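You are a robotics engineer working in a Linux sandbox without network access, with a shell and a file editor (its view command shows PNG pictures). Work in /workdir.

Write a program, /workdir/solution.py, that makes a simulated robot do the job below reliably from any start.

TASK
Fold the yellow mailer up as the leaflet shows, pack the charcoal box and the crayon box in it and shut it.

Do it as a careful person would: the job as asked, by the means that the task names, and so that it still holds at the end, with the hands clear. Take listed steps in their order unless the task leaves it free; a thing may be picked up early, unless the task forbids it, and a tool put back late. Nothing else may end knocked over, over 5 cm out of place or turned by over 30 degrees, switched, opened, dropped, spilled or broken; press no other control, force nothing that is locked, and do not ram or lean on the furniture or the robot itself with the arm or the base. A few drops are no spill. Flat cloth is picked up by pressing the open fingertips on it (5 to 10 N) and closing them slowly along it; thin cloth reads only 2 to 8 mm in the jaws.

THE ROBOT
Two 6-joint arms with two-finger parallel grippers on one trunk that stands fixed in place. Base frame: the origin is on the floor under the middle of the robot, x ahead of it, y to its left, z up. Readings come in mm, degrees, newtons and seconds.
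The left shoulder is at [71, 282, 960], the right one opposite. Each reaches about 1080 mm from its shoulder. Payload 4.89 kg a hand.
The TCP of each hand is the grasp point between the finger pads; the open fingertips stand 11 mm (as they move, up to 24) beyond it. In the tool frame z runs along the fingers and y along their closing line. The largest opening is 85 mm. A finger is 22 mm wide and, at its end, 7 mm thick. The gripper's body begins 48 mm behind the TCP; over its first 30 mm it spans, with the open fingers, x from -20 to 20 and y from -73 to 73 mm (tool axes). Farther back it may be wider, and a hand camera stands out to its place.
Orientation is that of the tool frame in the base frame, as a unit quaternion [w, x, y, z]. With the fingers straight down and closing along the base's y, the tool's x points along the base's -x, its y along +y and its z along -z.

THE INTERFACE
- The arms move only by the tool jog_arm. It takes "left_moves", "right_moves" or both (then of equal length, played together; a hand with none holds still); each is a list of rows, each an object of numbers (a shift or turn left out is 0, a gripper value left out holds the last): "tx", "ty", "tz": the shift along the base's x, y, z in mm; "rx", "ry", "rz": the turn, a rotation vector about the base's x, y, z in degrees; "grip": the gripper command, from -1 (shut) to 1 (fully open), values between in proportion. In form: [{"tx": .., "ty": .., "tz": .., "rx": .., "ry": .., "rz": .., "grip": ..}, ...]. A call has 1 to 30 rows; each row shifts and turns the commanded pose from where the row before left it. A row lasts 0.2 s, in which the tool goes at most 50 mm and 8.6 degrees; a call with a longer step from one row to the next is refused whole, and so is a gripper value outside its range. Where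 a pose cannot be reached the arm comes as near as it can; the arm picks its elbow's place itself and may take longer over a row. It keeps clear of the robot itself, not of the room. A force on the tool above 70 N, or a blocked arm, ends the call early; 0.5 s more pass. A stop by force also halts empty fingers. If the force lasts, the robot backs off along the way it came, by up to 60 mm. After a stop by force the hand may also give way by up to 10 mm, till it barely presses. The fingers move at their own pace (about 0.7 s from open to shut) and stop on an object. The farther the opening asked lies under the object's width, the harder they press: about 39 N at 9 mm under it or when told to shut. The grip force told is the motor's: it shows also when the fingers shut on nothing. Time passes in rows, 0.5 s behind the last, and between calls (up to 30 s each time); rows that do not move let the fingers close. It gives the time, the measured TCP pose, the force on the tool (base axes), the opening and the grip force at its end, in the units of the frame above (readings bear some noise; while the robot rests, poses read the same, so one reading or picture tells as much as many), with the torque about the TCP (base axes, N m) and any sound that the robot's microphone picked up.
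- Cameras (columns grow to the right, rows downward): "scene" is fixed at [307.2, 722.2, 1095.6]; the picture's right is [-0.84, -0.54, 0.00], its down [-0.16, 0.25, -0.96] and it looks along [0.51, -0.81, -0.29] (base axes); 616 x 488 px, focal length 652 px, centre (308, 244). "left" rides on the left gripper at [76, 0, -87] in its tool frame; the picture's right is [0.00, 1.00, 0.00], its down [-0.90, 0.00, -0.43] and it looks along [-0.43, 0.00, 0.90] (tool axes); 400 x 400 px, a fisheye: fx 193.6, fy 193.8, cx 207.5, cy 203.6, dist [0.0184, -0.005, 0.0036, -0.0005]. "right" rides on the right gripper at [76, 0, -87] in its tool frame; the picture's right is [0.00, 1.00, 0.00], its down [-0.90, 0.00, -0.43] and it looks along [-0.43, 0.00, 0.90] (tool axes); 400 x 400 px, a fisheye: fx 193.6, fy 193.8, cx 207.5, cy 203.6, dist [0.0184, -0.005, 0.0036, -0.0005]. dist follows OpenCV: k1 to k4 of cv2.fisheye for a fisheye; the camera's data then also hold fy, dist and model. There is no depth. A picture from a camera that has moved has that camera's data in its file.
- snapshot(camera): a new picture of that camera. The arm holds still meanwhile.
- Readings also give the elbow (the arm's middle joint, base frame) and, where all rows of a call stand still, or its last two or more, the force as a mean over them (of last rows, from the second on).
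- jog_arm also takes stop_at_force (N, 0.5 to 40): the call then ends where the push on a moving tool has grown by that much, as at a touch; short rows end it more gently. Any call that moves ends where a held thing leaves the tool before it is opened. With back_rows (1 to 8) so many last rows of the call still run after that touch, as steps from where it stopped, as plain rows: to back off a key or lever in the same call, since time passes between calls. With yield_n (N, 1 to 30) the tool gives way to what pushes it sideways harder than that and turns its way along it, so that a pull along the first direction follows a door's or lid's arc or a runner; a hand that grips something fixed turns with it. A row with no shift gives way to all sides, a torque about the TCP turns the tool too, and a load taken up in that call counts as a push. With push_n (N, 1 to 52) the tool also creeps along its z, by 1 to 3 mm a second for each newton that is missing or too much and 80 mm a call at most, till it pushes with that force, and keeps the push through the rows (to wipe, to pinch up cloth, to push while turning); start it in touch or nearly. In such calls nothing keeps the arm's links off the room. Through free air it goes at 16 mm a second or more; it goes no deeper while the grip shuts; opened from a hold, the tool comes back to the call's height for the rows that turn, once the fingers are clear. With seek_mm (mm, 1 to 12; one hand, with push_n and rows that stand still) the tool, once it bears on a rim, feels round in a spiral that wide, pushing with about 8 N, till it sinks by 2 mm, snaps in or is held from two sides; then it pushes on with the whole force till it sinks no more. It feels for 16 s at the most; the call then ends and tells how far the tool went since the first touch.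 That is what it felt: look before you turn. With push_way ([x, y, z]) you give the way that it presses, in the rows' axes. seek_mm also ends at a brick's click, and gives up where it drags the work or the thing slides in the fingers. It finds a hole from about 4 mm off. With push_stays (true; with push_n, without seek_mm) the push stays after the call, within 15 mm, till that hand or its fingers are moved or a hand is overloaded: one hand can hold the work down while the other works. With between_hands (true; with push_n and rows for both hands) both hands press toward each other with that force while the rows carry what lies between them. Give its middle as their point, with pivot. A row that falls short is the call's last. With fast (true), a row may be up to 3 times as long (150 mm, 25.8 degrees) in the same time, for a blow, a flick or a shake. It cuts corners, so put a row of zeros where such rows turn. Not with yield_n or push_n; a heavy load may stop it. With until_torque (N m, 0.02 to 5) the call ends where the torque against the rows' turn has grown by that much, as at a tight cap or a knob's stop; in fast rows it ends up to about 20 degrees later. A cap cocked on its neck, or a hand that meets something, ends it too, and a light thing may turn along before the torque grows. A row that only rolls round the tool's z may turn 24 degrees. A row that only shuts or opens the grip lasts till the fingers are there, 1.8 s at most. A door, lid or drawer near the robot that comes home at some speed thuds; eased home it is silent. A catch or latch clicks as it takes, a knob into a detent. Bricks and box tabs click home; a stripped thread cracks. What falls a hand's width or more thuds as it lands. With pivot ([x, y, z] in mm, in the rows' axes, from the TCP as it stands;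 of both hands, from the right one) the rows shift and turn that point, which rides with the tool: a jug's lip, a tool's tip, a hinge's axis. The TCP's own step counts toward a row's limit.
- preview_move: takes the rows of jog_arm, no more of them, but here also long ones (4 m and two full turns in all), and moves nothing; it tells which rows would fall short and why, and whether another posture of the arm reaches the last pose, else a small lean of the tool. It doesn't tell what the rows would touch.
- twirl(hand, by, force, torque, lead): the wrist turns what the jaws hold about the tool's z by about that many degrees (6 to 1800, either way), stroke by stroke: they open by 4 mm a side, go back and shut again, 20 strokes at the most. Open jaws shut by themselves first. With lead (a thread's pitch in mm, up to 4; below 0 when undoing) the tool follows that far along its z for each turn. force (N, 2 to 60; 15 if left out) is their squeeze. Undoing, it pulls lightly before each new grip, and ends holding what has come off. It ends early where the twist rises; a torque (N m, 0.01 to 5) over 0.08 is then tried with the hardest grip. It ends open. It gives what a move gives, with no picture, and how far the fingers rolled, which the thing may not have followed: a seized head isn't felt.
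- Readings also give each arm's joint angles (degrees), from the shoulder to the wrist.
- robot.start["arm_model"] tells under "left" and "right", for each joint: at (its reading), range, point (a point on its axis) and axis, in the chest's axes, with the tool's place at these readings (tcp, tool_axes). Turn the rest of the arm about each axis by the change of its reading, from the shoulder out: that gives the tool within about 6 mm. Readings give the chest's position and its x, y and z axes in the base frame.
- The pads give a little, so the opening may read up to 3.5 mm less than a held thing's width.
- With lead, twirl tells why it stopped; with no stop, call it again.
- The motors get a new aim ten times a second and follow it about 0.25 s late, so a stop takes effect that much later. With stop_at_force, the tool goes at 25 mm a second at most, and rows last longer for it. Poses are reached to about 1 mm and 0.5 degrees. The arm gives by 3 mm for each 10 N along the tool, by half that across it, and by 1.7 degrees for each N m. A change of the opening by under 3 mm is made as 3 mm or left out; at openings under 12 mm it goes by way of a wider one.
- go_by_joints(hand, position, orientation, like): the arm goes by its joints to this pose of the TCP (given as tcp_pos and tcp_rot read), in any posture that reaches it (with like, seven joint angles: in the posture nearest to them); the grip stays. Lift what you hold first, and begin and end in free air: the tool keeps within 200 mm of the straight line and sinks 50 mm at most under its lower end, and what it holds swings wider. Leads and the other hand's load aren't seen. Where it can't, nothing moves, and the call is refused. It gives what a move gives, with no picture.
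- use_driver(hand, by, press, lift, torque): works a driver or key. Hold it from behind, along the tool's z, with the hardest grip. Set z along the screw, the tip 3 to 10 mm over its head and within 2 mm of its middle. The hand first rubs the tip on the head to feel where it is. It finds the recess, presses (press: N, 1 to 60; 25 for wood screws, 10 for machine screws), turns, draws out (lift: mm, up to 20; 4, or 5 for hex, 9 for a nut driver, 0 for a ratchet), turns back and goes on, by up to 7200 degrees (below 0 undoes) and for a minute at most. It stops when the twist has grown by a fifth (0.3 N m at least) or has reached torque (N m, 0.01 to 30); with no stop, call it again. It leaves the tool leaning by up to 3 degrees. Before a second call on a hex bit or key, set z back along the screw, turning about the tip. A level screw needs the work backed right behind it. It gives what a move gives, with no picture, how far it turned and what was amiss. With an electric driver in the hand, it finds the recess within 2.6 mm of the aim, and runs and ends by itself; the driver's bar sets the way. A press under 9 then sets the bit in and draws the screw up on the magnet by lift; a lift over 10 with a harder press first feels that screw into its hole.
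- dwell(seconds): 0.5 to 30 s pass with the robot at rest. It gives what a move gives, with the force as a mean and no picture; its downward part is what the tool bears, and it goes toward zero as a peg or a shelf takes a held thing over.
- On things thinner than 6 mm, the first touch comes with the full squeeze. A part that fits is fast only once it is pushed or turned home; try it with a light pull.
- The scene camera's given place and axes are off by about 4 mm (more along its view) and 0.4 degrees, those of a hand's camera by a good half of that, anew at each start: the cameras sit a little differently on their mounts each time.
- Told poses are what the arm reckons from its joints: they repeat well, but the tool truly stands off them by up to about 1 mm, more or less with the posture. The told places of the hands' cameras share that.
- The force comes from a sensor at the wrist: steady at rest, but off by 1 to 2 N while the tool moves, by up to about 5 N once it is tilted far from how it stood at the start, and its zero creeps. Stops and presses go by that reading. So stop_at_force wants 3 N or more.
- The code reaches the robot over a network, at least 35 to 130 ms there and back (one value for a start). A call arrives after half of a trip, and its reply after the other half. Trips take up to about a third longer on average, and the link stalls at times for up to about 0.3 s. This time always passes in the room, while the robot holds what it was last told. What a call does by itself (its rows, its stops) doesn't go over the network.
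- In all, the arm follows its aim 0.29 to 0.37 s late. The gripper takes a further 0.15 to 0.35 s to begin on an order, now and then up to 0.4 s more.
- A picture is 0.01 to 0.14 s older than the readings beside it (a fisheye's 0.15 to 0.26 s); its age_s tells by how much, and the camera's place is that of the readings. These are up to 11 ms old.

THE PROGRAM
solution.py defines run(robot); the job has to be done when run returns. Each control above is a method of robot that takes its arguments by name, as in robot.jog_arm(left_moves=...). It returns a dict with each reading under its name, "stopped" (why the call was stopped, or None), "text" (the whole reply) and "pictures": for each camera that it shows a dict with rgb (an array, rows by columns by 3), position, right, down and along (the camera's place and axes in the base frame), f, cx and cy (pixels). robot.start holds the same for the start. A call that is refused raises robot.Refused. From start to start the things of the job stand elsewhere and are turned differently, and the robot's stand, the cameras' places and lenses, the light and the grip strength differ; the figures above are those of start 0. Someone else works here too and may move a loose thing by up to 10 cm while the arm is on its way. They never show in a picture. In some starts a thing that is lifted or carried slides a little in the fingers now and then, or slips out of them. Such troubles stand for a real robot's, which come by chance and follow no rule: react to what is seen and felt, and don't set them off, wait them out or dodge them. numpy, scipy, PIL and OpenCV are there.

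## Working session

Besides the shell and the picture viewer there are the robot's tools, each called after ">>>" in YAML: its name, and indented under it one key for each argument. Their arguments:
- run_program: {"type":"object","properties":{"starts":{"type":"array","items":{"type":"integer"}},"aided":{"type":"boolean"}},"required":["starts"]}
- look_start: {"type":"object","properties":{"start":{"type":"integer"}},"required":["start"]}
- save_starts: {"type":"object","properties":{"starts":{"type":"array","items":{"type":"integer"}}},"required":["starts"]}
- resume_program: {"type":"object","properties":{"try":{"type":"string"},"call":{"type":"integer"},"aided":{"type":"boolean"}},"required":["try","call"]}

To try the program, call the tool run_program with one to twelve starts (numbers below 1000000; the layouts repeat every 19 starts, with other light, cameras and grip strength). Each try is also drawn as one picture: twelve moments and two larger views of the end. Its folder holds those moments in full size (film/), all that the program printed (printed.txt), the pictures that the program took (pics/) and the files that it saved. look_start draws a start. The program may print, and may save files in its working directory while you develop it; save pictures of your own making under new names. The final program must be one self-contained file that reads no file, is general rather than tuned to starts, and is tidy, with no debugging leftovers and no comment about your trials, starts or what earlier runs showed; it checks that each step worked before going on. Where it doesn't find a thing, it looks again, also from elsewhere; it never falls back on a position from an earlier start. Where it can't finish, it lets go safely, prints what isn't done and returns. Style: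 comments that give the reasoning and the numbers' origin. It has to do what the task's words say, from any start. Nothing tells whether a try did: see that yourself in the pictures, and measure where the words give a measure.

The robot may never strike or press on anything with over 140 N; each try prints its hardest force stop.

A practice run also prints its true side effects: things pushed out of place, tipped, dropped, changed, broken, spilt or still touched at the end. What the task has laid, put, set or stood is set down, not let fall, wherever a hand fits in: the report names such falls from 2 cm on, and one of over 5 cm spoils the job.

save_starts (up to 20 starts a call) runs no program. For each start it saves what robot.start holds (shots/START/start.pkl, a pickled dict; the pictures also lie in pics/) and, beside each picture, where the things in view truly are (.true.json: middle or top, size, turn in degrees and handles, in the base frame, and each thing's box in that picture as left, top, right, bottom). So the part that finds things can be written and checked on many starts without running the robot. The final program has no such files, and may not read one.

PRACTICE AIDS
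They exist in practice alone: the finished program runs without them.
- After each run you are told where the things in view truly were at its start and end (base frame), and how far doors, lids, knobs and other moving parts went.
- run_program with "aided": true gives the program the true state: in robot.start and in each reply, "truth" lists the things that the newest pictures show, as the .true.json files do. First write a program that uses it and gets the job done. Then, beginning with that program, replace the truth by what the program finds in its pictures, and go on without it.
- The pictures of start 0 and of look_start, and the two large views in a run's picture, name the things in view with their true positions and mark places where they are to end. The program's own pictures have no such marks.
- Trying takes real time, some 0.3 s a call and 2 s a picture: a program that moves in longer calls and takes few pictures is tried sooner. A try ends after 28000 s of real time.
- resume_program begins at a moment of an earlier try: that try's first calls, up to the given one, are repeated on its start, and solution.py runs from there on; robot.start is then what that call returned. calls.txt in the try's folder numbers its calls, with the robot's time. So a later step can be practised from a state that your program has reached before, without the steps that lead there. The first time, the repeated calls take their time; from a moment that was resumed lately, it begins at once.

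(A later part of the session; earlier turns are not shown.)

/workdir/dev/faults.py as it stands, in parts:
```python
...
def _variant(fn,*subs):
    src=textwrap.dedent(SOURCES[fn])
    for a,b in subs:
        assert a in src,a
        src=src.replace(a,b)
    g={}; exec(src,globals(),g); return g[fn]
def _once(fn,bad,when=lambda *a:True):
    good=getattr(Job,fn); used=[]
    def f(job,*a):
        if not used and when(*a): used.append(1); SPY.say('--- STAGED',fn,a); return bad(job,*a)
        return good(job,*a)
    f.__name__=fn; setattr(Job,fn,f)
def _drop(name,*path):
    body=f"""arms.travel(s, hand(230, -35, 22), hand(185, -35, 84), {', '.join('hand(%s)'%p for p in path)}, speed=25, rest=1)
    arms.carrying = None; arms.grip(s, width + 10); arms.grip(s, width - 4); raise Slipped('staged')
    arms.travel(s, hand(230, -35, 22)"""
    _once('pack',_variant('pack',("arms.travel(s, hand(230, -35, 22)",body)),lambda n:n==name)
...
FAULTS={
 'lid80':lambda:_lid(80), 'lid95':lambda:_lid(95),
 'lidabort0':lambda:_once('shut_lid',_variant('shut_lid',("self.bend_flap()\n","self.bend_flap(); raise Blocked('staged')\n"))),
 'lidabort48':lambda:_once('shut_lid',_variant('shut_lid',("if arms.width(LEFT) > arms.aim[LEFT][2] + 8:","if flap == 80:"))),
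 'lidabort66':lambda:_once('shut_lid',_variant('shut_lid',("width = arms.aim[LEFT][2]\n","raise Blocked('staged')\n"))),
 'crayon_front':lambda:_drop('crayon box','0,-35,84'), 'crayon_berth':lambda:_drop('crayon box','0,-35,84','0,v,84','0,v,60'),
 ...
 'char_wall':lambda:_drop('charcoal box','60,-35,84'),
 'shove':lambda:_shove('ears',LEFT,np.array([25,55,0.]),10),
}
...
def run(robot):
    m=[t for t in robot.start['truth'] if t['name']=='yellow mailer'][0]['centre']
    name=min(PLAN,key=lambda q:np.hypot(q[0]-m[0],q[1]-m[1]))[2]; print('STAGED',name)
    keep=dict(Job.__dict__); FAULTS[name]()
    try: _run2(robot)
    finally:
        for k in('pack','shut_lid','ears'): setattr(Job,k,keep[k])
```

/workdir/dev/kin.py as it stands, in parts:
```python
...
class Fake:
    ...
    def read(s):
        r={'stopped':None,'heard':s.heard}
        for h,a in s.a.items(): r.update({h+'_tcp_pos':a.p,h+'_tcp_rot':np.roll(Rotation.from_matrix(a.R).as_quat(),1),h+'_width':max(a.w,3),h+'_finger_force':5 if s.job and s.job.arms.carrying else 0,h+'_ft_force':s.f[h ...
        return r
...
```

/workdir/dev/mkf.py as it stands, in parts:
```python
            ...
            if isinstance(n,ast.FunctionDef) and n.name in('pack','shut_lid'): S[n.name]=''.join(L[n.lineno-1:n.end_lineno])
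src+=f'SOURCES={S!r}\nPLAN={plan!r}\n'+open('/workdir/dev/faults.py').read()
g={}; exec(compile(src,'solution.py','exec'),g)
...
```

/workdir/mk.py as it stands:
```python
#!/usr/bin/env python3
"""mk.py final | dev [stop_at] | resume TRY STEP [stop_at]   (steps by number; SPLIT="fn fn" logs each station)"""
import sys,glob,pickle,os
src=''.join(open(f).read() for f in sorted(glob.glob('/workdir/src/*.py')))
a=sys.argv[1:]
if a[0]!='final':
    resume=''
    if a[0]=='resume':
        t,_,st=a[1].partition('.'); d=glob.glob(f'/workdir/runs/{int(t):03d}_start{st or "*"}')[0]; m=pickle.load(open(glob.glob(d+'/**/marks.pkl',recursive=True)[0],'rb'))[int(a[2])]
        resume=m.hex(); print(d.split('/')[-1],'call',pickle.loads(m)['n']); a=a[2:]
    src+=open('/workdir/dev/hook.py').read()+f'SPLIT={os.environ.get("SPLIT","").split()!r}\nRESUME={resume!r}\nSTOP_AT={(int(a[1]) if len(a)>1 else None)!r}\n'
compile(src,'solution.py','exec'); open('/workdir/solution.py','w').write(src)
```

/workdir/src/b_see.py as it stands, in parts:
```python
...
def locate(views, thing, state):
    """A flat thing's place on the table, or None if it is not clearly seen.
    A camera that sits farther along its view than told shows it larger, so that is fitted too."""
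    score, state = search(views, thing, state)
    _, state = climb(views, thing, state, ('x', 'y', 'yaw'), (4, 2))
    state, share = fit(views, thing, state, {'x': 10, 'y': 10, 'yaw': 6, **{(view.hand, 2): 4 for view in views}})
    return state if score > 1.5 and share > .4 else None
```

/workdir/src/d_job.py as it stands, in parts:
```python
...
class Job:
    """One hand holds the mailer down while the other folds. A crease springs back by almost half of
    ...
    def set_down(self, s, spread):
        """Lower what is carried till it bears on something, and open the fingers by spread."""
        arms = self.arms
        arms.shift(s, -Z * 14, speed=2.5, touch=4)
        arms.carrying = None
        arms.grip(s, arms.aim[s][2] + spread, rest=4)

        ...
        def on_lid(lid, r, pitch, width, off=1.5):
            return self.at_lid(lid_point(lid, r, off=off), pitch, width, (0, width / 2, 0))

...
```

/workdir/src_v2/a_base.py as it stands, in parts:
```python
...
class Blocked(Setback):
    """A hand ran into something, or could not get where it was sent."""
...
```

```bash
cd /workdir && sed -i 's/score > 1.5 and share > .4/score > 1.7 and share > .4/' src/b_see.py dev/evals.py && python3 - <<'E'
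p='dev/faults.py'; s=open(p).read()
s=s.replace(" 'shove':",""" 'none':lambda:None, 'char_berth':lambda:_drop('charcoal box','0,-35,84','0,v,84','0,v,60'),
 'char_back':lambda:_once('pack',_variant('pack',("        self.set_down(s, 11)"[4:],"    raise Blocked('staged')"),("berth['h'] + 14","80")),lambda n:n=='charcoal box'),
 'lidajar':lambda:_once('shut_lid',_variant('shut_lid',("(75, 83, 88, 92, 95)","(75, 80)"),("on_lid(80, 80, -8, 30)","on_lid(70, 80, -8, 30)"))),
 'lidajar86':lambda:_once('shut_lid',_variant('shut_lid',("(75, 83, 88, 92, 95)","(75, 80, 86)"),("on_lid(80, 80, -8, 30)","on_lid(70, 80, -8, 30)"))),
 'shove':""")
s=s.replace("    keep=dict(Job.__dict__); FAULTS[name]()","    keep=dict(Job.__dict__); FAULTS[name](); globals()['STOP_AT']=13 if name[0]=='c' else None")
open(p,'w').write(s)
E
cat dev/mkf.py; ./mk.py dev && python3 dev/mkf.py lidajar lidajar86 lidabort0 none char_back crayon_front crayon_berth char_berth char_front none char_wall none
```

```text
#!/usr/bin/env python3
"""mkf.py FAULT0 FAULT1 ... : append staged mishaps to the built solution.py, one per layout 0.."""
import sys,json,glob,ast
src=open('/workdir/solution.py').read(); plan=[]
for i,f in enumerate(sys.argv[1:]):
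    if f=='-': continue
    t=[t for t in json.load(open(glob.glob(f'/workdir/shots/{i}/pics/000_scene.true.json')[0]))['things'] if t['name']=='yellow mailer'][0]
    plan.append((*t['centre'][:2],f))
L=src.splitlines(True); S={}
for c in ast.parse(src).body:
    if isinstance(c,ast.ClassDef) and c.name=='Job':
        for n in c.body:
            if isinstance(n,ast.FunctionDef) and n.name in('pack','shut_lid'): S[n.name]=''.join(L[n.lineno-1:n.end_lineno])
src+=f'SOURCES={S!r}\nPLAN={plan!r}\n'+open('/workdir/dev/faults.py').read()
g={}; exec(compile(src,'solution.py','exec'),g)
for f in g['FAULTS'].values(): f()
open('/workdir/solution.py','w').write(src); print(plan)
[(758.0, -20.0, 'lidajar'), (630.0, 72.0, 'lidajar86'), (717.0, -40.0, 'lidabort0'), (711.0, 14.0, 'none'), (650.0, -6.0, 'char_back'), (698.0, 84.0, 'crayon_front'), (707.0, 52.0, 'crayon_berth'), (631.0, 43.0, 'char_berth'), (677.0, 42.0, 'char_front'), (691.0, 82.0, 'none'), (772.0, -80.0, 'char_wall'), (665.0, -51.0, 'none')]
```

>>> run_program:
  starts: [0,1,2,3,4,5,6,7,8,9,10,11]
  aided: true

```text
start 0: the program ran to its end; ended at 945 s after 401 calls; force stops 0; side effects: none; picture: runs/049_start0/film.png
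truly, at the start (base frame, mm): yellow mailer middle [758.0, -20.0, 741.0], turned 27.0 degrees; charcoal box middle [812.0, 296.0, 748.0], turned -58.0 degrees; yellow mailer inside top [756.0, -17.0, 743.0], turned 27.0 degrees; crayon box middle [900.0, -337.0, 748.0], turned -11.0 degrees; yellow mailer tuck flap middle [647.0, 200.0, 741.0], turned to -0.0 degrees (shut 90.0, open 0.0); yellow mailer right lid wing middle [773.0, 175.0, 741.0], turned to 0.0 degrees (shut 90.0, open 0.0); yellow mailer left inner wall middle [589.0, -105.0, 741.0], turned to 0.0 degrees (shut 90.0, open 0.0); yellow mailer lid middle [682.0, 129.0, 741.0], turned to -0.0 degrees (shut 90.0, open 0.0); yellow mailer left wall top middle [619.0, -90.0, 741.0], turned to -0.0 degrees (shut 90.0, open 0.0); yellow mailer left front ear middle [696.0, -145.0, 741.0], turned to -0.0 degrees (shut 90.0, open 0.0); yellow mailer left outer wall middle [649.0, -75.0, 741.0], turned to -0.0 degrees (shut 90.0, open 0.0); yellow mailer left lid wing middle [591.0, 84.0, 741.0], turned to 0.0 degrees (shut 90.0, open 0.0); yellow mailer right back ear middle [820.0, 104.0, 741.0], turned to 0.0 degrees (shut 90.0, open 0.0); yellow mailer back wall middle [720.0, 55.0, 741.0], turned to -0.0 degrees (shut 90.0, open 0.0); yellow mailer left back ear middle [621.0, 4.0, 741.0], turned to 0.0 degrees (shut 90.0, open 0.0); yellow mailer front wall middle [795.0, -96.0, 741.0], turned to 0.0 degrees (shut 90.0, open 0.0)
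truly, at the end (base frame, mm): yellow mailer middle [660.0, 1.0, 741.0], turned -88.0 degrees; yellow mailer right wall top middle [663.0, -87.0, 803.0], turned to 80.7 degrees (shut 90.0, open 0.0); yellow mailer left wall top middle [658.0, 89.0, 803.0], turned to 83.4 degrees (shut 90.0, open 0.0); yellow mailer right outer wall middle [663.0, -90.0, 772.0], turned to 89.6 degrees (shut 90.0, open 0.0); yellow mailer left outer wall middle [658.0, 92.0, 772.0], turned to 89.6 degrees (shut 90.0, open 0.0); yellow mailer right inner wall middle [663.0, -83.0, 774.0], turned to 98.6 degrees (shut 90.0, open 0.0); yellow mailer left inner wall middle [658.0, 85.0, 773.0], turned to 95.9 degrees (shut 90.0, open 0.0); yellow mailer right lid wing middle [664.0, -76.0, 778.0], turned to 96.9 degrees (shut 90.0, open 0.0); yellow mailer lid middle [661.0, 1.0, 800.0], turned to 91.5 degrees (shut 90.0, open 0.0); yellow mailer front wall middle [606.0, 0.0, 772.0], turned to 89.3 degrees (shut 90.0, open 0.0)
truly, parts that move: yellow mailer tuck flap turns from 90 (shut) to 0 (open) degrees: -0 at the start, -0 to 109.8 on the way, 88.1 at the end; yellow mailer right lid wing turns from 90 (shut) to 0 (open) degrees: 0 at the start, -19.5 to 168 on the way, 96.9 at the end; yellow mailer left inner wall turns from 90 (shut) to 0 (open) degrees: 0 at the start, 0 to 110.9 on the way, 95.9 at the end; yellow mailer lid turns from 90 (shut) to 0 (open) degrees: -0 at the start, -19.5 to 91.5 on the way, 91.5 at the end; yellow mailer left wall top turns from 90 (shut) to 0 (open) degrees: -0 at the start, -0.7 to 84.7 on the way, 83.4 at the end; yellow mailer left front ear turns from 90 (shut) to 0 (open) degrees: -0 at the start, -9.2 to 154.5 on the way, 89.5 at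 the end; yellow mailer left outer wall turns from 90 (shut) to 0 (open) degrees: -0 at the start, -0 to 91.5 on the way, 89.6 at the end; yellow mailer left lid wing turns from 90 (shut) to 0 (open) degrees: 0 at the start, 0 to 166.6 on the way, 96.7 at the end
STAGED lidajar
The mailer is folded, packed and shut.
calls 401 real 1160s step 15 again {15: 2}

start 1: the program ran to its end; ended at 908 s after 379 calls; force stops 0; side effects: none; picture: runs/049_start1/film.png
truly, at the start (base frame, mm): yellow mailer middle [630.0, 72.0, 741.0], turned -80.0 degrees; charcoal box middle [792.0, 329.0, 748.0], turned 64.0 degrees; yellow mailer inside top [634.0, 73.0, 743.0], turned -80.0 degrees; crayon box middle [685.0, -235.0, 748.0], turned 79.0 degrees; yellow mailer right inner wall middle [662.0, -114.0, 741.0], turned to 0.0 degrees (shut 90.0, open 0.0); yellow mailer right wall top middle [657.0, -81.0, 741.0], turned to 0.0 degrees (shut 90.0, open 0.0); yellow mailer right outer wall middle [651.0, -48.0, 741.0], turned to -0.0 degrees (shut 90.0, open 0.0); yellow mailer right front ear middle [567.0, -52.0, 741.0], turned to -0.0 degrees (shut 90.0, open 0.0); yellow mailer right back ear middle [731.0, -24.0, 741.0], turned to 0.0 degrees (shut 90.0, open 0.0); yellow mailer left inner wall middle [599.0, 258.0, 741.0], turned to 0.0 degrees (shut 90.0, open 0.0); yellow mailer right lid wing middle [813.0, 0.0, 741.0], turned to 0.0 degrees (shut 90.0, open 0.0); yellow mailer left wall top middle [604.0, 225.0, 741.0], turned to 0.0 degrees (shut 90.0, open 0.0); yellow mailer front wall middle [548.0, 58.0, 741.0], turned to 0.0 degrees (shut 90.0, open 0.0); yellow mailer back wall middle [714.0, 86.0, 741.0], turned to -0.0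 degrees (shut 90.0, open 0.0); yellow mailer left outer wall middle [610.0, 192.0, 741.0], turned to -0.0 degrees (shut 90.0, open 0.0); yellow mailer left front ear middle [530.0, 167.0, 741.0], turned to -0.0 degrees (shut 90.0, open 0.0)
truly, at the end (base frame, mm): yellow mailer middle [655.0, 5.0, 741.0], turned -90.0 degrees; charcoal box middle [642.0, 7.0, 768.0], turned -90.0 degrees; yellow mailer right wall top middle [655.0, -83.0, 803.0], turned to 80.2 degrees (shut 90.0, open 0.0); yellow mailer left wall top middle [654.0, 92.0, 803.0], turned to 83.1 degrees (shut 90.0, open 0.0); yellow mailer right outer wall middle [655.0, -86.0, 772.0], turned to 89.6 degrees (shut 90.0, open 0.0); yellow mailer left outer wall middle [654.0, 96.0, 772.0], turned to 89.6 degrees (shut 90.0, open 0.0); yellow mailer right lid wing middle [654.0, -71.0, 783.0], turned to 99.3 degrees (shut 90.0, open 0.0); yellow mailer left lid wing middle [653.0, 82.0, 783.0], turned to 96.5 degrees (shut 90.0, open 0.0); yellow mailer lid middle [655.0, 5.0, 806.0], turned to 85.5 degrees (shut 90.0, open 0.0); yellow mailer tuck flap middle [603.0, 4.0, 781.0], turned to 93.9 degrees (shut 90.0, open 0.0); yellow mailer front wall middle [600.0, 4.0, 772.0], turned to 89.3 degrees (shut 90.0, open 0.0)
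truly, parts that move: yellow mailer right inner wall turns from 90 (shut) to 0 (open) degrees: 0 at the start, 0 to 110.5 on the way, 99 at the end; yellow mailer right wall top turns from 90 (shut) to 0 (open) degrees: 0 at the start, -1 to 98.9 on the way, 80.2 at the end; yellow mailer right outer wall turns from 90 (shut) to 0 (open) degrees: -0 at the start, -0 to 90.4 on the way, 89.6 at the end; yellow mailer right front ear turns from 90 (shut) to 0 (open) degrees: -0 at the start, -9.8 to 150.1 on the way, 89.5 at the end; yellow mailer right back ear turns from 90 (shut) to 0 (open) degrees: 0 at the start, -10.4 to 153.1 on the way, 89.5 at the end; yellow mailer left inner wall turns from 90 (shut) to 0 (open) degrees: 0 at the start, 0 to 111.1 on the way, 96.1 at the end; yellow mailer right lid wing turns from 90 (shut) to 0 (open) degrees: 0 at the start, -19.4 to 170.9 on the way, 99.3 at the end; yellow mailer left wall top turns from 90 (shut) to 0 (open) degrees: 0 at the start, -1.1 to 84.4 on the way, 83.1 at the end
STAGED lidajar86
While trying to put the charcoal box aside: stopped in row 7 (left hand): the held thing left the tool; the commanded pose is now the measured one
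The mailer is folded, packed and shut.
calls 379 real 1063s step 15 again {1: 2}

start 2: the program ran to its end; ended at 950 s after 396 calls; force stops 0; side effects: none; picture: runs/049_start2/film.png
truly, at the start (base frame, mm): yellow mailer middle [717.0, -40.0, 741.0], turned -128.0 degrees; charcoal box middle [861.0, 270.0, 748.0], turned -97.0 degrees; yellow mailer inside top [720.0, -42.0, 743.0], turned -128.0 degrees; crayon box middle [693.0, -296.0, 748.0], turned -172.0 degrees; yellow mailer right inner wall middle [600.0, -188.0, 741.0], turned to 0.0 degrees (shut 90.0, open 0.0); yellow mailer right lid wing middle [786.0, -224.0, 741.0], turned to 0.0 degrees (shut 90.0, open 0.0); yellow mailer left front ear middle [720.0, 99.0, 741.0], turned to -0.0 degrees (shut 90.0, open 0.0); yellow mailer right back ear middle [714.0, -179.0, 741.0], turned to 0.0 degrees (shut 90.0, open 0.0); yellow mailer right wall top middle [621.0, -162.0, 741.0], turned to 0.0 degrees (shut 90.0, open 0.0); yellow mailer front wall middle [651.0, 12.0, 741.0], turned to 0.0 degrees (shut 90.0, open 0.0); yellow mailer right outer wall middle [642.0, -136.0, 741.0], turned to -0.0 degrees (shut 90.0, open 0.0); yellow mailer left outer wall middle [792.0, 56.0, 741.0], turned to -0.0 degrees (shut 90.0, open 0.0); yellow mailer left wall top middle [813.0, 82.0, 741.0], turned to 0.0 degrees (shut 90.0, open 0.0); yellow mailer left inner wall middle [834.0, 108.0, 741.0], turned to 0.0 degrees (shut 90.0, open 0.0); yellow mailer right front ear middle [583.0, -76.0, 741.0], turned to -0.0 degrees (shut 90.0, open 0.0); yellow mailer lid middle [849.0, -144.0, 741.0], turned to -0.0 degrees (shut 90.0, open 0.0)
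truly, at the end (base frame, mm): yellow mailer right wall top middle [655.0, -89.0, 803.0], turned to 81.4 degrees (shut 90.0, open 0.0); yellow mailer left wall top middle [660.0, 86.0, 803.0], turned to 79.0 degrees (shut 90.0, open 0.0); yellow mailer right outer wall middle [654.0, -93.0, 772.0], turned to 89.6 degrees (shut 90.0, open 0.0); yellow mailer left outer wall middle [660.0, 89.0, 772.0], turned to 89.6 degrees (shut 90.0, open 0.0); yellow mailer right inner wall middle [655.0, -85.0, 774.0], turned to 97.9 degrees (shut 90.0, open 0.0); yellow mailer left inner wall middle [659.0, 82.0, 774.0], turned to 100.2 degrees (shut 90.0, open 0.0); yellow mailer right lid wing middle [656.0, -78.0, 778.0], turned to 97.2 degrees (shut 90.0, open 0.0); yellow mailer lid middle [657.0, -2.0, 800.0], turned to 91.3 degrees (shut 90.0, open 0.0); yellow mailer front wall middle [603.0, 0.0, 772.0], turned to 89.3 degrees (shut 90.0, open 0.0)
truly, parts that move: yellow mailer right inner wall turns from 90 (shut) to 0 (open) degrees: 0 at the start, 0 to 109.1 on the way, 97.9 at the end; yellow mailer right lid wing turns from 90 (shut) to 0 (open) degrees: 0 at the start, -19.2 to 167.3 on the way, 97.2 at the end; yellow mailer left front ear turns from 90 (shut) to 0 (open) degrees: -0 at the start, -8.6 to 154.6 on the way, 89.5 at the end; yellow mailer right back ear turns from 90 (shut) to 0 (open) degrees: 0 at the start, -11 to 150.4 on the way, 89.5 at the end; yellow mailer right wall top turns from 90 (shut) to 0 (open) degrees: 0 at the start, -0.5 to 98.9 on the way, 81.4 at the end; yellow mailer front wall turns from 90 (shut) to 0 (open) degrees: 0 at the start, 0 to 139 on the way, 89.3 at the end; yellow mailer right outer wall turns from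 90 (shut) to 0 (open) degrees: -0 at the start, -0 to 90.4 on the way, 89.6 at the end; yellow mailer left outer wall turns from 90 (shut) to 0 (open) degrees: -0 at the start, -0 to 92.2 on the way, 89.6 at the end
STAGED lidabort0
While trying to shut the lid: staged
The mailer is folded, packed and shut.
calls 396 real 1127s step 15 again {15: 2}

start 3: the program ran to its end; ended at 927 s after 383 calls; force stops 0; side effects: none; picture: runs/049_start3/film.png
truly, at the start (base frame, mm): yellow mailer middle [711.0, 14.0, 741.0], turned -26.0 degrees; charcoal box middle [639.0, 381.0, 748.0], turned -98.0 degrees; yellow mailer inside top [712.0, 17.0, 743.0], turned -26.0 degrees; crayon box middle [620.0, -418.0, 748.0], turned 72.0 degrees; yellow mailer left lid wing middle [691.0, 209.0, 741.0], turned to 0.0 degrees (shut 90.0, open 0.0); yellow mailer tuck flap middle [817.0, 236.0, 741.0], turned to -0.0 degrees (shut 90.0, open 0.0); yellow mailer lid middle [783.0, 165.0, 741.0], turned to -0.0 degrees (shut 90.0, open 0.0); yellow mailer left back ear middle [646.0, 137.0, 741.0], turned to 0.0 degrees (shut 90.0, open 0.0); yellow mailer right front ear middle [775.0, -109.0, 741.0], turned to -0.0 degrees (shut 90.0, open 0.0); yellow mailer front wall middle [674.0, -62.0, 741.0], turned to 0.0 degrees (shut 90.0, open 0.0); yellow mailer back wall middle [747.0, 90.0, 741.0], turned to -0.0 degrees (shut 90.0, open 0.0); yellow mailer left front ear middle [574.0, -13.0, 741.0], turned to -0.0 degrees (shut 90.0, open 0.0); yellow mailer right lid wing middle [875.0, 121.0, 741.0], turned to 0.0 degrees (shut 90.0, open 0.0); yellow mailer right outer wall middle [820.0, -39.0, 741.0], turned to -0.0 degrees (shut 90.0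, open 0.0); yellow mailer left wall top middle [571.0, 81.0, 741.0], turned to -0.0 degrees (shut 90.0, open 0.0); yellow mailer left outer wall middle [601.0, 66.0, 741.0], turned to -0.0 degrees (shut 90.0, open 0.0)
truly, at the end (base frame, mm): yellow mailer right wall top middle [663.0, -87.0, 803.0], turned to 80.8 degrees (shut 90.0, open 0.0); yellow mailer left wall top middle [654.0, 88.0, 803.0], turned to 83.2 degrees (shut 90.0, open 0.0); yellow mailer right outer wall middle [663.0, -90.0, 772.0], turned to 89.6 degrees (shut 90.0, open 0.0); yellow mailer left outer wall middle [654.0, 91.0, 772.0], turned to 89.6 degrees (shut 90.0, open 0.0); yellow mailer right inner wall middle [663.0, -83.0, 774.0], turned to 98.5 degrees (shut 90.0, open 0.0); yellow mailer left inner wall middle [655.0, 84.0, 773.0], turned to 96.1 degrees (shut 90.0, open 0.0); yellow mailer lid middle [659.0, 0.0, 800.0], turned to 91.3 degrees (shut 90.0, open 0.0); yellow mailer front wall middle [604.0, -2.0, 772.0], turned to 89.2 degrees (shut 90.0, open 0.0); leaflet middle [1063.0, -42.0, 873.0], turned -93.0 degrees
truly, parts that move: yellow mailer left lid wing turns from 90 (shut) to 0 (open) degrees: 0 at the start, 0 to 169.6 on the way, 98.5 at the end; yellow mailer tuck flap turns from 90 (shut) to 0 (open) degrees: -0 at the start, -0 to 115.9 on the way, 88.3 at the end; yellow mailer lid turns from 90 (shut) to 0 (open) degrees: -0 at the start, -19.6 to 91.3 on the way, 91.3 at the end; yellow mailer left back ear turns from 90 (shut) to 0 (open) degrees: 0 at the start, -0.9 to 155.5 on the way, 89.5 at the end; yellow mailer right front ear turns from 90 (shut) to 0 (open) degrees: -0 at the start, -16.2 to 149.7 on the way, 89.5 at the end; yellow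 mailer front wall turns from 90 (shut) to 0 (open) degrees: 0 at the start, 0 to 142.2 on the way, 89.2 at the end; yellow mailer back wall turns from 90 (shut) to 0 (open) degrees: -0 at the start, -0 to 140.7 on the way, 91.2 at the end; yellow mailer left front ear turns from 90 (shut) to 0 (open) degrees: -0 at the start, -16.2 to 153.6 on the way, 89.5 at the end
STAGED none
The mailer is folded, packed and shut.
calls 383 real 1123s step 15 again {4: 2}

start 4: the program ran to its end; ended at 709 s after 326 calls; force stops 0; side effects: none; picture: runs/049_start4/film.png
truly, at the start (base frame, mm): yellow mailer middle [650.0, -6.0, 741.0], turned -79.0 degrees; charcoal box middle [714.0, 335.0, 748.0], turned -7.0 degrees; yellow mailer inside top [654.0, -5.0, 743.0], turned -79.0 degrees; crayon box middle [582.0, -315.0, 748.0], turned -47.0 degrees; yellow mailer right front ear middle [590.0, -131.0, 741.0], turned to -0.0 degrees (shut 90.0, open 0.0); yellow mailer right wall top middle [681.0, -158.0, 741.0], turned to 0.0 degrees (shut 90.0, open 0.0); yellow mailer right outer wall middle [674.0, -125.0, 741.0], turned to -0.0 degrees (shut 90.0, open 0.0); yellow mailer right inner wall middle [687.0, -191.0, 741.0], turned to 0.0 degrees (shut 90.0, open 0.0); yellow mailer front wall middle [568.0, -22.0, 741.0], turned to 0.0 degrees (shut 90.0, open 0.0); yellow mailer left inner wall middle [613.0, 179.0, 741.0], turned to 0.0 degrees (shut 90.0, open 0.0); yellow mailer left wall top middle [620.0, 147.0, 741.0], turned to 0.0 degrees (shut 90.0, open 0.0); yellow mailer left outer wall middle [627.0, 114.0, 741.0], turned to -0.0 degrees (shut 90.0, open 0.0); yellow mailer left front ear middle [547.0, 87.0, 741.0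], turned to -0.0 degrees (shut 90.0, open 0.0); yellow mailer right back ear middle [753.0, -98.0, 741.0], turned to 0.0 degrees (shut 90.0, open 0.0); yellow mailer left back ear middle [710.0, 120.0, 741.0], turned to 0.0 degrees (shut 90.0, open 0.0); yellow mailer back wall middle [733.0, 11.0, 741.0], turned to -0.0 degrees (shut 90.0, open 0.0)
truly, at the end (base frame, mm): yellow mailer middle [659.0, -1.0, 741.0], turned -91.0 degrees; charcoal box middle [647.0, 2.0, 768.0], turned -91.0 degrees; yellow mailer inside top [663.0, -1.0, 743.0], turned -91.0 degrees; crayon box middle [663.0, 0.0, 751.0], turned -2.0 degrees; yellow mailer right lid wing middle [712.0, -104.0, 855.0], turned to 3.4 degrees (shut 90.0, open 0.0); yellow mailer left lid wing middle [717.0, 100.0, 855.0], turned to -0.4 degrees (shut 90.0, open 0.0); yellow mailer right wall top middle [657.0, -88.0, 803.0], turned to 81.2 degrees (shut 90.0, open 0.0); yellow mailer left wall top middle [660.0, 87.0, 803.0], turned to 81.7 degrees (shut 90.0, open 0.0); yellow mailer right outer wall middle [657.0, -92.0, 772.0], turned to 89.6 degrees (shut 90.0, open 0.0); yellow mailer left outer wall middle [660.0, 90.0, 772.0], turned to 89.6 degrees (shut 90.0, open 0.0); yellow mailer right inner wall middle [657.0, -85.0, 774.0], turned to 98.0 degrees (shut 90.0, open 0.0); yellow mailer left inner wall middle [660.0, 83.0, 774.0], turned to 97.6 degrees (shut 90.0, open 0.0); yellow mailer lid middle [715.0, -2.0, 855.0], turned to -1.3 degrees (shut 90.0, open 0.0); yellow mailer tuck flap middle [718.0, -2.0, 934.0], turned to 0.0 degrees (shut 90.0, open 0.0); yellow mailer front wall middle [604.0, 0.0, 772.0], turned to 89.4 degrees (shut 90.0, open 0.0); yellow mailer back wall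 middle [713.0, -2.0, 772.0], turned to 89.4 degrees (shut 90.0, open 0.0)
truly, parts that move: yellow mailer right front ear turns from 90 (shut) to 0 (open) degrees: -0 at the start, -11.3 to 149.1 on the way, 89.5 at the end; yellow mailer right wall top turns from 90 (shut) to 0 (open) degrees: 0 at the start, -1 to 99.1 on the way, 81.2 at the end; yellow mailer right outer wall turns from 90 (shut) to 0 (open) degrees: -0 at the start, -0 to 90.4 on the way, 89.6 at the end; yellow mailer right inner wall turns from 90 (shut) to 0 (open) degrees: 0 at the start, 0 to 107.1 on the way, 98 at the end; yellow mailer front wall turns from 90 (shut) to 0 (open) degrees: 0 at the start, 0 to 140.3 on the way, 89.4 at the end; yellow mailer left inner wall turns from 90 (shut) to 0 (open) degrees: 0 at the start, 0 to 110.9 on the way, 97.6 at the end; yellow mailer left wall top turns from 90 (shut) to 0 (open) degrees: 0 at the start, -1 to 86.6 on the way, 81.7 at the end; yellow mailer left outer wall turns from 90 (shut) to 0 (open) degrees: -0 at the start, -0 to 92.1 on the way, 89.6 at the end
STAGED char_back
While trying to put the charcoal box aside: stopped in row 6 (left hand): the held thing left the tool; the commanded pose is now the measured one
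While trying to pack the charcoal box: staged
calls 326 real 777s step 13 again {12: 2}

start 5: the program ran to its end; ended at 823 s after 395 calls; force stops 0; side effects: crayon box was let fall 3 cm into its place; picture: runs/049_start5/film.png
truly, at the start (base frame, mm): yellow mailer middle [698.0, 84.0, 741.0], turned 121.0 degrees; charcoal box middle [834.0, 260.0, 748.0], turned -156.0 degrees; yellow mailer inside top [694.0, 82.0, 743.0], turned 121.0 degrees; crayon box middle [720.0, -353.0, 748.0], turned 138.0 degrees; yellow mailer right inner wall middle [599.0, 245.0, 741.0], turned to 0.0 degrees (shut 90.0, open 0.0); yellow mailer right wall top middle [617.0, 216.0, 741.0], turned to 0.0 degrees (shut 90.0, open 0.0); yellow mailer right outer wall middle [634.0, 187.0, 741.0], turned to -0.0 degrees (shut 90.0, open 0.0); yellow mailer right front ear middle [711.0, 222.0, 741.0], turned to -0.0 degrees (shut 90.0, open 0.0); yellow mailer left lid wing middle [608.0, -91.0, 741.0], turned to 0.0 degrees (shut 90.0, open 0.0); yellow mailer tuck flap middle [487.0, -45.0, 741.0], turned to -0.0 degrees (shut 90.0, open 0.0); yellow mailer right back ear middle [569.0, 135.0, 741.0], turned to 0.0 degrees (shut 90.0, open 0.0); yellow mailer lid middle [555.0, -4.0, 741.0], turned to -0.0 degrees (shut 90.0, open 0.0); yellow mailer left back ear middle [685.0, -55.0, 741.0], turned to 0.0 degrees (shut 90.0, open 0.0); yellow mailer front wall middle [769.0, 128.0, 741.0], turned to 0.0 degrees (shut 90.0, open 0.0); yellow mailer right lid wing middle [501.0, 83.0, 741.0], turned to 0.0 degrees (shut 90.0, open 0.0); yellow mailer back wall middle [625.0, 39.0, 741.0], turned to -0.0 degrees (shut 90.0, open 0.0)
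truly, at the end (base frame, mm): yellow mailer middle [662.0, 2.0, 741.0], turned -91.0 degrees; charcoal box middle [686.0, 380.0, 748.0], turned -180.0 degrees; yellow mailer inside top [666.0, 2.0, 743.0], turned -91.0 degrees; crayon box middle [641.0, 5.0, 780.0], turned 179.0 degrees; yellow mailer right lid wing middle [715.0, -101.0, 855.0], turned to 3.5 degrees (shut 90.0, open 0.0); yellow mailer left lid wing middle [721.0, 102.0, 855.0], turned to -0.6 degrees (shut 90.0, open 0.0); yellow mailer right wall top middle [660.0, -86.0, 803.0], turned to 80.4 degrees (shut 90.0, open 0.0); yellow mailer left wall top middle [664.0, 90.0, 803.0], turned to 81.0 degrees (shut 90.0, open 0.0); yellow mailer right outer wall middle [660.0, -89.0, 772.0], turned to 89.6 degrees (shut 90.0, open 0.0); yellow mailer left outer wall middle [664.0, 93.0, 772.0], turned to 89.6 degrees (shut 90.0, open 0.0); yellow mailer right inner wall middle [660.0, -82.0, 774.0], turned to 98.8 degrees (shut 90.0, open 0.0); yellow mailer left inner wall middle [664.0, 86.0, 774.0], turned to 98.3 degrees (shut 90.0, open 0.0); yellow mailer lid middle [718.0, 1.0, 855.0], turned to -1.2 degrees (shut 90.0, open 0.0); yellow mailer tuck flap middle [721.0, 1.0, 934.0], turned to 0.1 degrees (shut 90.0, open 0.0); yellow mailer front wall middle [607.0, 3.0, 772.0], turned to 89.0 degrees (shut 90.0, open 0.0); yellow mailer back wall middle [716.0, 1.0, 772.0], turned to 89.3 degrees (shut 90.0, open 0.0)
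truly, parts that move: yellow mailer right inner wall turns from 90 (shut) to 0 (open) degrees: 0 at the start, 0 to 108.7 on the way, 98.8 at the end; yellow mailer right wall top turns from 90 (shut) to 0 (open) degrees: 0 at the start, -0.6 to 99.3 on the way, 80.4 at the end; yellow mailer right outer wall turns from 90 (shut) to 0 (open) degrees: -0 at the start, -0 to 90.4 on the way, 89.6 at the end; yellow mailer right front ear turns from 90 (shut) to 0 (open) degrees: -0 at the start, -9.4 to 150.3 on the way, 89.5 at the end; yellow mailer left lid wing turns from 90 (shut) to 0 (open) degrees: 0 at the start, -0.6 to 0.1 on the way, -0.6 at the end; yellow mailer tuck flap turns from 90 (shut) to 0 (open) degrees: -0 at the start, -0 to 0.1 on the way, 0.1 at the end; yellow mailer right back ear turns from 90 (shut) to 0 (open) degrees: 0 at the start, -10.6 to 152.8 on the way, 89.5 at the end; yellow mailer lid turns from 90 (shut) to 0 (open) degrees: -0 at the start, -3.9 to 3.5 on the way, -1.2 at the end
STAGED crayon_front
While trying to pack the crayon box: staged
While trying to pack the charcoal box: the charcoal box does not go in
While trying to pack the charcoal box: the charcoal box does not go in
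While trying to pack the charcoal box: the charcoal box does not go in
calls 395 real 956s step 13 again {12: 3}

start 6: the program ran to its end; ended at 679 s after 299 calls; force stops 0; side effects: none; picture: runs/049_start6/film.png
truly, at the start (base frame, mm): yellow mailer middle [707.0, 52.0, 741.0], turned -61.0 degrees; charcoal box middle [688.0, 355.0, 748.0], turned -108.0 degrees; yellow mailer inside top [710.0, 54.0, 743.0], turned -61.0 degrees; crayon box middle [789.0, -286.0, 748.0], turned 171.0 degrees; yellow mailer right front ear middle [689.0, -86.0, 741.0], turned to -0.0 degrees (shut 90.0, open 0.0); yellow mailer front wall middle [633.0, 11.0, 741.0], turned to 0.0 degrees (shut 90.0, open 0.0); yellow mailer right outer wall middle [766.0, -54.0, 741.0], turned to -0.0 degrees (shut 90.0, open 0.0); yellow mailer right wall top middle [783.0, -83.0, 741.0], turned to 0.0 degrees (shut 90.0, open 0.0); yellow mailer right inner wall middle [799.0, -112.0, 741.0], turned to 0.0 degrees (shut 90.0, open 0.0); yellow mailer left front ear middle [580.0, 108.0, 741.0], turned to -0.0 degrees (shut 90.0, open 0.0); yellow mailer left inner wall middle [614.0, 216.0, 741.0], turned to 0.0 degrees (shut 90.0, open 0.0); yellow mailer right back ear middle [834.0, -4.0, 741.0], turned to 0.0 degrees (shut 90.0, open 0.0); yellow mailer left wall top middle [630.0, 187.0, 741.0], turned to 0.0 degrees (shut 90.0, open 0.0); yellow mailer left outer wall middle [647.0, 158.0, 741.0], turned to -0.0 degrees (shut 90.0, open 0.0); yellow mailer back wall middle [780.0, 94.0, 741.0], turned to -0.0 degrees (shut 90.0, open 0.0); yellow mailer left back ear middle [724.0, 190.0, 741.0], turned to 0.0 degrees (shut 90.0, open 0.0)
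truly, at the end (base frame, mm): yellow mailer middle [652.0, -2.0, 741.0], turned -88.0 degrees; charcoal box middle [640.0, 1.0, 768.0], turned 92.0 degrees; yellow mailer inside top [656.0, -2.0, 743.0], turned -88.0 degrees; crayon box middle [657.0, 0.0, 751.0], turned -177.0 degrees; yellow mailer right lid wing middle [711.0, -102.0, 855.0], turned to 3.2 degrees (shut 90.0, open 0.0); yellow mailer left lid wing middle [705.0, 102.0, 855.0], turned to 0.1 degrees (shut 90.0, open 0.0); yellow mailer right wall top middle [655.0, -90.0, 803.0], turned to 80.2 degrees (shut 90.0, open 0.0); yellow mailer left wall top middle [649.0, 86.0, 803.0], turned to 80.0 degrees (shut 90.0, open 0.0); yellow mailer right outer wall middle [655.0, -93.0, 772.0], turned to 89.6 degrees (shut 90.0, open 0.0); yellow mailer left outer wall middle [649.0, 89.0, 772.0], turned to 89.6 degrees (shut 90.0, open 0.0); yellow mailer right inner wall middle [655.0, -86.0, 774.0], turned to 99.1 degrees (shut 90.0, open 0.0); yellow mailer left inner wall middle [649.0, 82.0, 774.0], turned to 99.3 degrees (shut 90.0, open 0.0); yellow mailer right back ear middle [686.0, -88.0, 771.0], turned to 89.5 degrees (shut 90.0, open 0.0); yellow mailer lid middle [709.0, 0.0, 855.0], turned to -0.9 degrees (shut 90.0, open 0.0); yellow mailer tuck flap middle [711.0, 0.0, 934.0], turned to 0.1 degrees (shut 90.0, open 0.0); yellow mailer front wall middle [598.0, -4.0, 772.0], turned to 89.4 degrees (shut 90.0, open 0.0)
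truly, parts that move: yellow mailer right front ear turns from 90 (shut) to 0 (open) degrees: -0 at the start, -8.2 to 150.7 on the way, 89.5 at the end; yellow mailer front wall turns from 90 (shut) to 0 (open) degrees: 0 at the start, 0 to 138.8 on the way, 89.4 at the end; yellow mailer right outer wall turns from 90 (shut) to 0 (open) degrees: -0 at the start, -0 to 90.4 on the way, 89.6 at the end; yellow mailer right wall top turns from 90 (shut) to 0 (open) degrees: 0 at the start, -0.9 to 99.3 on the way, 80.2 at the end; yellow mailer right inner wall turns from 90 (shut) to 0 (open) degrees: 0 at the start, 0 to 107.8 on the way, 99.1 at the end; yellow mailer left front ear turns from 90 (shut) to 0 (open) degrees: -0 at the start, -8.2 to 153.8 on the way, 89.5 at the end; yellow mailer left inner wall turns from 90 (shut) to 0 (open) degrees: 0 at the start, 0 to 111.4 on the way, 99.3 at the end; yellow mailer right back ear turns from 90 (shut) to 0 (open) degrees: 0 at the start, -10.6 to 151.9 on the way, 89.5 at the end
STAGED crayon_berth
While trying to pack the crayon box: staged
calls 299 real 754s step 13 again {}

start 7: the program ran to its end; ended at 685 s after 300 calls; force stops 0; side effects: charcoal box was let fall 3 cm into its place; picture: runs/049_start7/film.png
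truly, at the start (base frame, mm): yellow mailer middle [631.0, 43.0, 741.0], turned -92.0 degrees; charcoal box middle [793.0, 324.0, 748.0], turned -100.0 degrees; yellow mailer inside top [635.0, 43.0, 743.0], turned -92.0 degrees; crayon box middle [793.0, -208.0, 748.0], turned 114.0 degrees; yellow mailer right inner wall middle [626.0, -146.0, 741.0], turned to 0.0 degrees (shut 90.0, open 0.0); yellow mailer right front ear middle [545.0, -66.0, 741.0], turned to -0.0 degrees (shut 90.0, open 0.0); yellow mailer right wall top middle [627.0, -113.0, 741.0], turned to 0.0 degrees (shut 90.0, open 0.0); yellow mailer right outer wall middle [628.0, -79.0, 741.0], turned to -0.0 degrees (shut 90.0, open 0.0); yellow mailer left inner wall middle [636.0, 231.0, 741.0], turned to 0.0 degrees (shut 90.0, open 0.0); yellow mailer right back ear middle [711.0, -71.0, 741.0], turned to 0.0 degrees (shut 90.0, open 0.0); yellow mailer left wall top middle [635.0, 198.0, 741.0], turned to 0.0 degrees (shut 90.0, open 0.0); yellow mailer front wall middle [547.0, 45.0, 741.0], turned to 0.0 degrees (shut 90.0, open 0.0); yellow mailer left outer wall middle [634.0, 164.0, 741.0], turned to -0.0 degrees (shut 90.0, open 0.0); yellow mailer left back ear middle [717.0, 152.0, 741.0], turned to 0.0 degrees (shut 90.0, open 0.0); yellow mailer back wall middle [716.0, 41.0, 741.0], turned to -0.0 degrees (shut 90.0, open 0.0); yellow mailer left lid wing middle [801.0, 140.0, 741.0], turned to 0.0 degrees (shut 90.0, open 0.0)
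truly, at the end (base frame, mm): yellow mailer middle [653.0, 5.0, 741.0], turned -90.0 degrees; charcoal box middle [640.0, 7.0, 768.0], turned 90.0 degrees; yellow mailer inside top [657.0, 5.0, 743.0], turned -90.0 degrees; crayon box middle [656.0, 5.0, 751.0], turned -179.0 degrees; yellow mailer right lid wing middle [708.0, -97.0, 855.0], turned to 3.5 degrees (shut 90.0, open 0.0); yellow mailer left lid wing middle [707.0, 107.0, 855.0], turned to 0.1 degrees (shut 90.0, open 0.0); yellow mailer right wall top middle [653.0, -83.0, 803.0], turned to 80.8 degrees (shut 90.0, open 0.0); yellow mailer left wall top middle [652.0, 93.0, 803.0], turned to 80.4 degrees (shut 90.0, open 0.0); yellow mailer right outer wall middle [653.0, -86.0, 772.0], turned to 89.6 degrees (shut 90.0, open 0.0); yellow mailer left outer wall middle [652.0, 96.0, 772.0], turned to 89.6 degrees (shut 90.0, open 0.0); yellow mailer right inner wall middle [653.0, -79.0, 774.0], turned to 98.4 degrees (shut 90.0, open 0.0); yellow mailer left inner wall middle [652.0, 89.0, 774.0], turned to 98.8 degrees (shut 90.0, open 0.0); yellow mailer lid middle [708.0, 5.0, 855.0], turned to -0.2 degrees (shut 90.0, open 0.0); yellow mailer tuck flap middle [709.0, 5.0, 934.0], turned to 0.1 degrees (shut 90.0, open 0.0); yellow mailer front wall middle [598.0, 4.0, 772.0], turned to 89.4 degrees (shut 90.0, open 0.0); yellow mailer back wall middle [707.0, 5.0, 772.0], turned to 89.4 degrees (shut 90.0, open 0.0)
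truly, parts that move: yellow mailer right inner wall turns from 90 (shut) to 0 (open) degrees: 0 at the start, 0 to 108 on the way, 98.4 at the end; yellow mailer right front ear turns from 90 (shut) to 0 (open) degrees: -0 at the start, -8.1 to 151.1 on the way, 89.5 at the end; yellow mailer right wall top turns from 90 (shut) to 0 (open) degrees: 0 at the start, 0 to 99 on the way, 80.8 at the end; yellow mailer right outer wall turns from 90 (shut) to 0 (open) degrees: -0 at the start, -0 to 90.4 on the way, 89.6 at the end; yellow mailer left inner wall turns from 90 (shut) to 0 (open) degrees: 0 at the start, 0 to 110.7 on the way, 98.8 at the end; yellow mailer right back ear turns from 90 (shut) to 0 (open) degrees: 0 at the start, -11.1 to 152.1 on the way, 89.5 at the end; yellow mailer left wall top turns from 90 (shut) to 0 (open) degrees: 0 at the start, -0.7 to 82.2 on the way, 80.4 at the end; yellow mailer front wall turns from 90 (shut) to 0 (open) degrees: 0 at the start, 0 to 138.8 on the way, 89.4 at the end
STAGED char_berth
While trying to pack the charcoal box: staged
calls 300 real 764s step 13 again {}

start 8: the program ran to its end; ended at 688 s after 309 calls; force stops 0; side effects: kit charcoal was dropped, not set down; charcoal box was let fall 6 cm into its place; picture: runs/049_start8/film.png
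truly, at the start (base frame, mm): yellow mailer middle [677.0, 42.0, 741.0], turned -151.0 degrees; charcoal box middle [763.0, 326.0, 748.0], turned 3.0 degrees; yellow mailer inside top [679.0, 38.0, 743.0], turned -151.0 degrees; crayon box middle [736.0, -369.0, 748.0], turned -155.0 degrees; yellow mailer left front ear middle [735.0, 168.0, 741.0], turned to -0.0 degrees (shut 90.0, open 0.0); yellow mailer right lid wing middle [668.0, -154.0, 741.0], turned to 0.0 degrees (shut 90.0, open 0.0); yellow mailer front wall middle [637.0, 116.0, 741.0], turned to 0.0 degrees (shut 90.0, open 0.0); yellow mailer right back ear middle [619.0, -85.0, 741.0], turned to 0.0 degrees (shut 90.0, open 0.0); yellow mailer left wall top middle [814.0, 116.0, 741.0], turned to 0.0 degrees (shut 90.0, open 0.0); yellow mailer left outer wall middle [784.0, 100.0, 741.0], turned to -0.0 degrees (shut 90.0, open 0.0); yellow mailer left inner wall middle [843.0, 132.0, 741.0], turned to 0.0 degrees (shut 90.0, open 0.0); yellow mailer lid middle [757.0, -106.0, 741.0], turned to -0.0 degrees (shut 90.0, open 0.0); yellow mailer tuck flap middle [795.0, -175.0, 741.0], turned to -0.0 degrees (shut 90.0, open 0.0); yellow mailer right wall top middle [541.0, -33.0, 741.0], turned to -0.0 degrees (shut 90.0, open 0.0); yellow mailer right inner wall middle [511.0, -48.0, 741.0], turned to -0.0 degrees (shut 90.0, open 0.0); yellow mailer back wall middle [717.0, -33.0, 741.0], turned to -0.0 degrees (shut 90.0, open 0.0)
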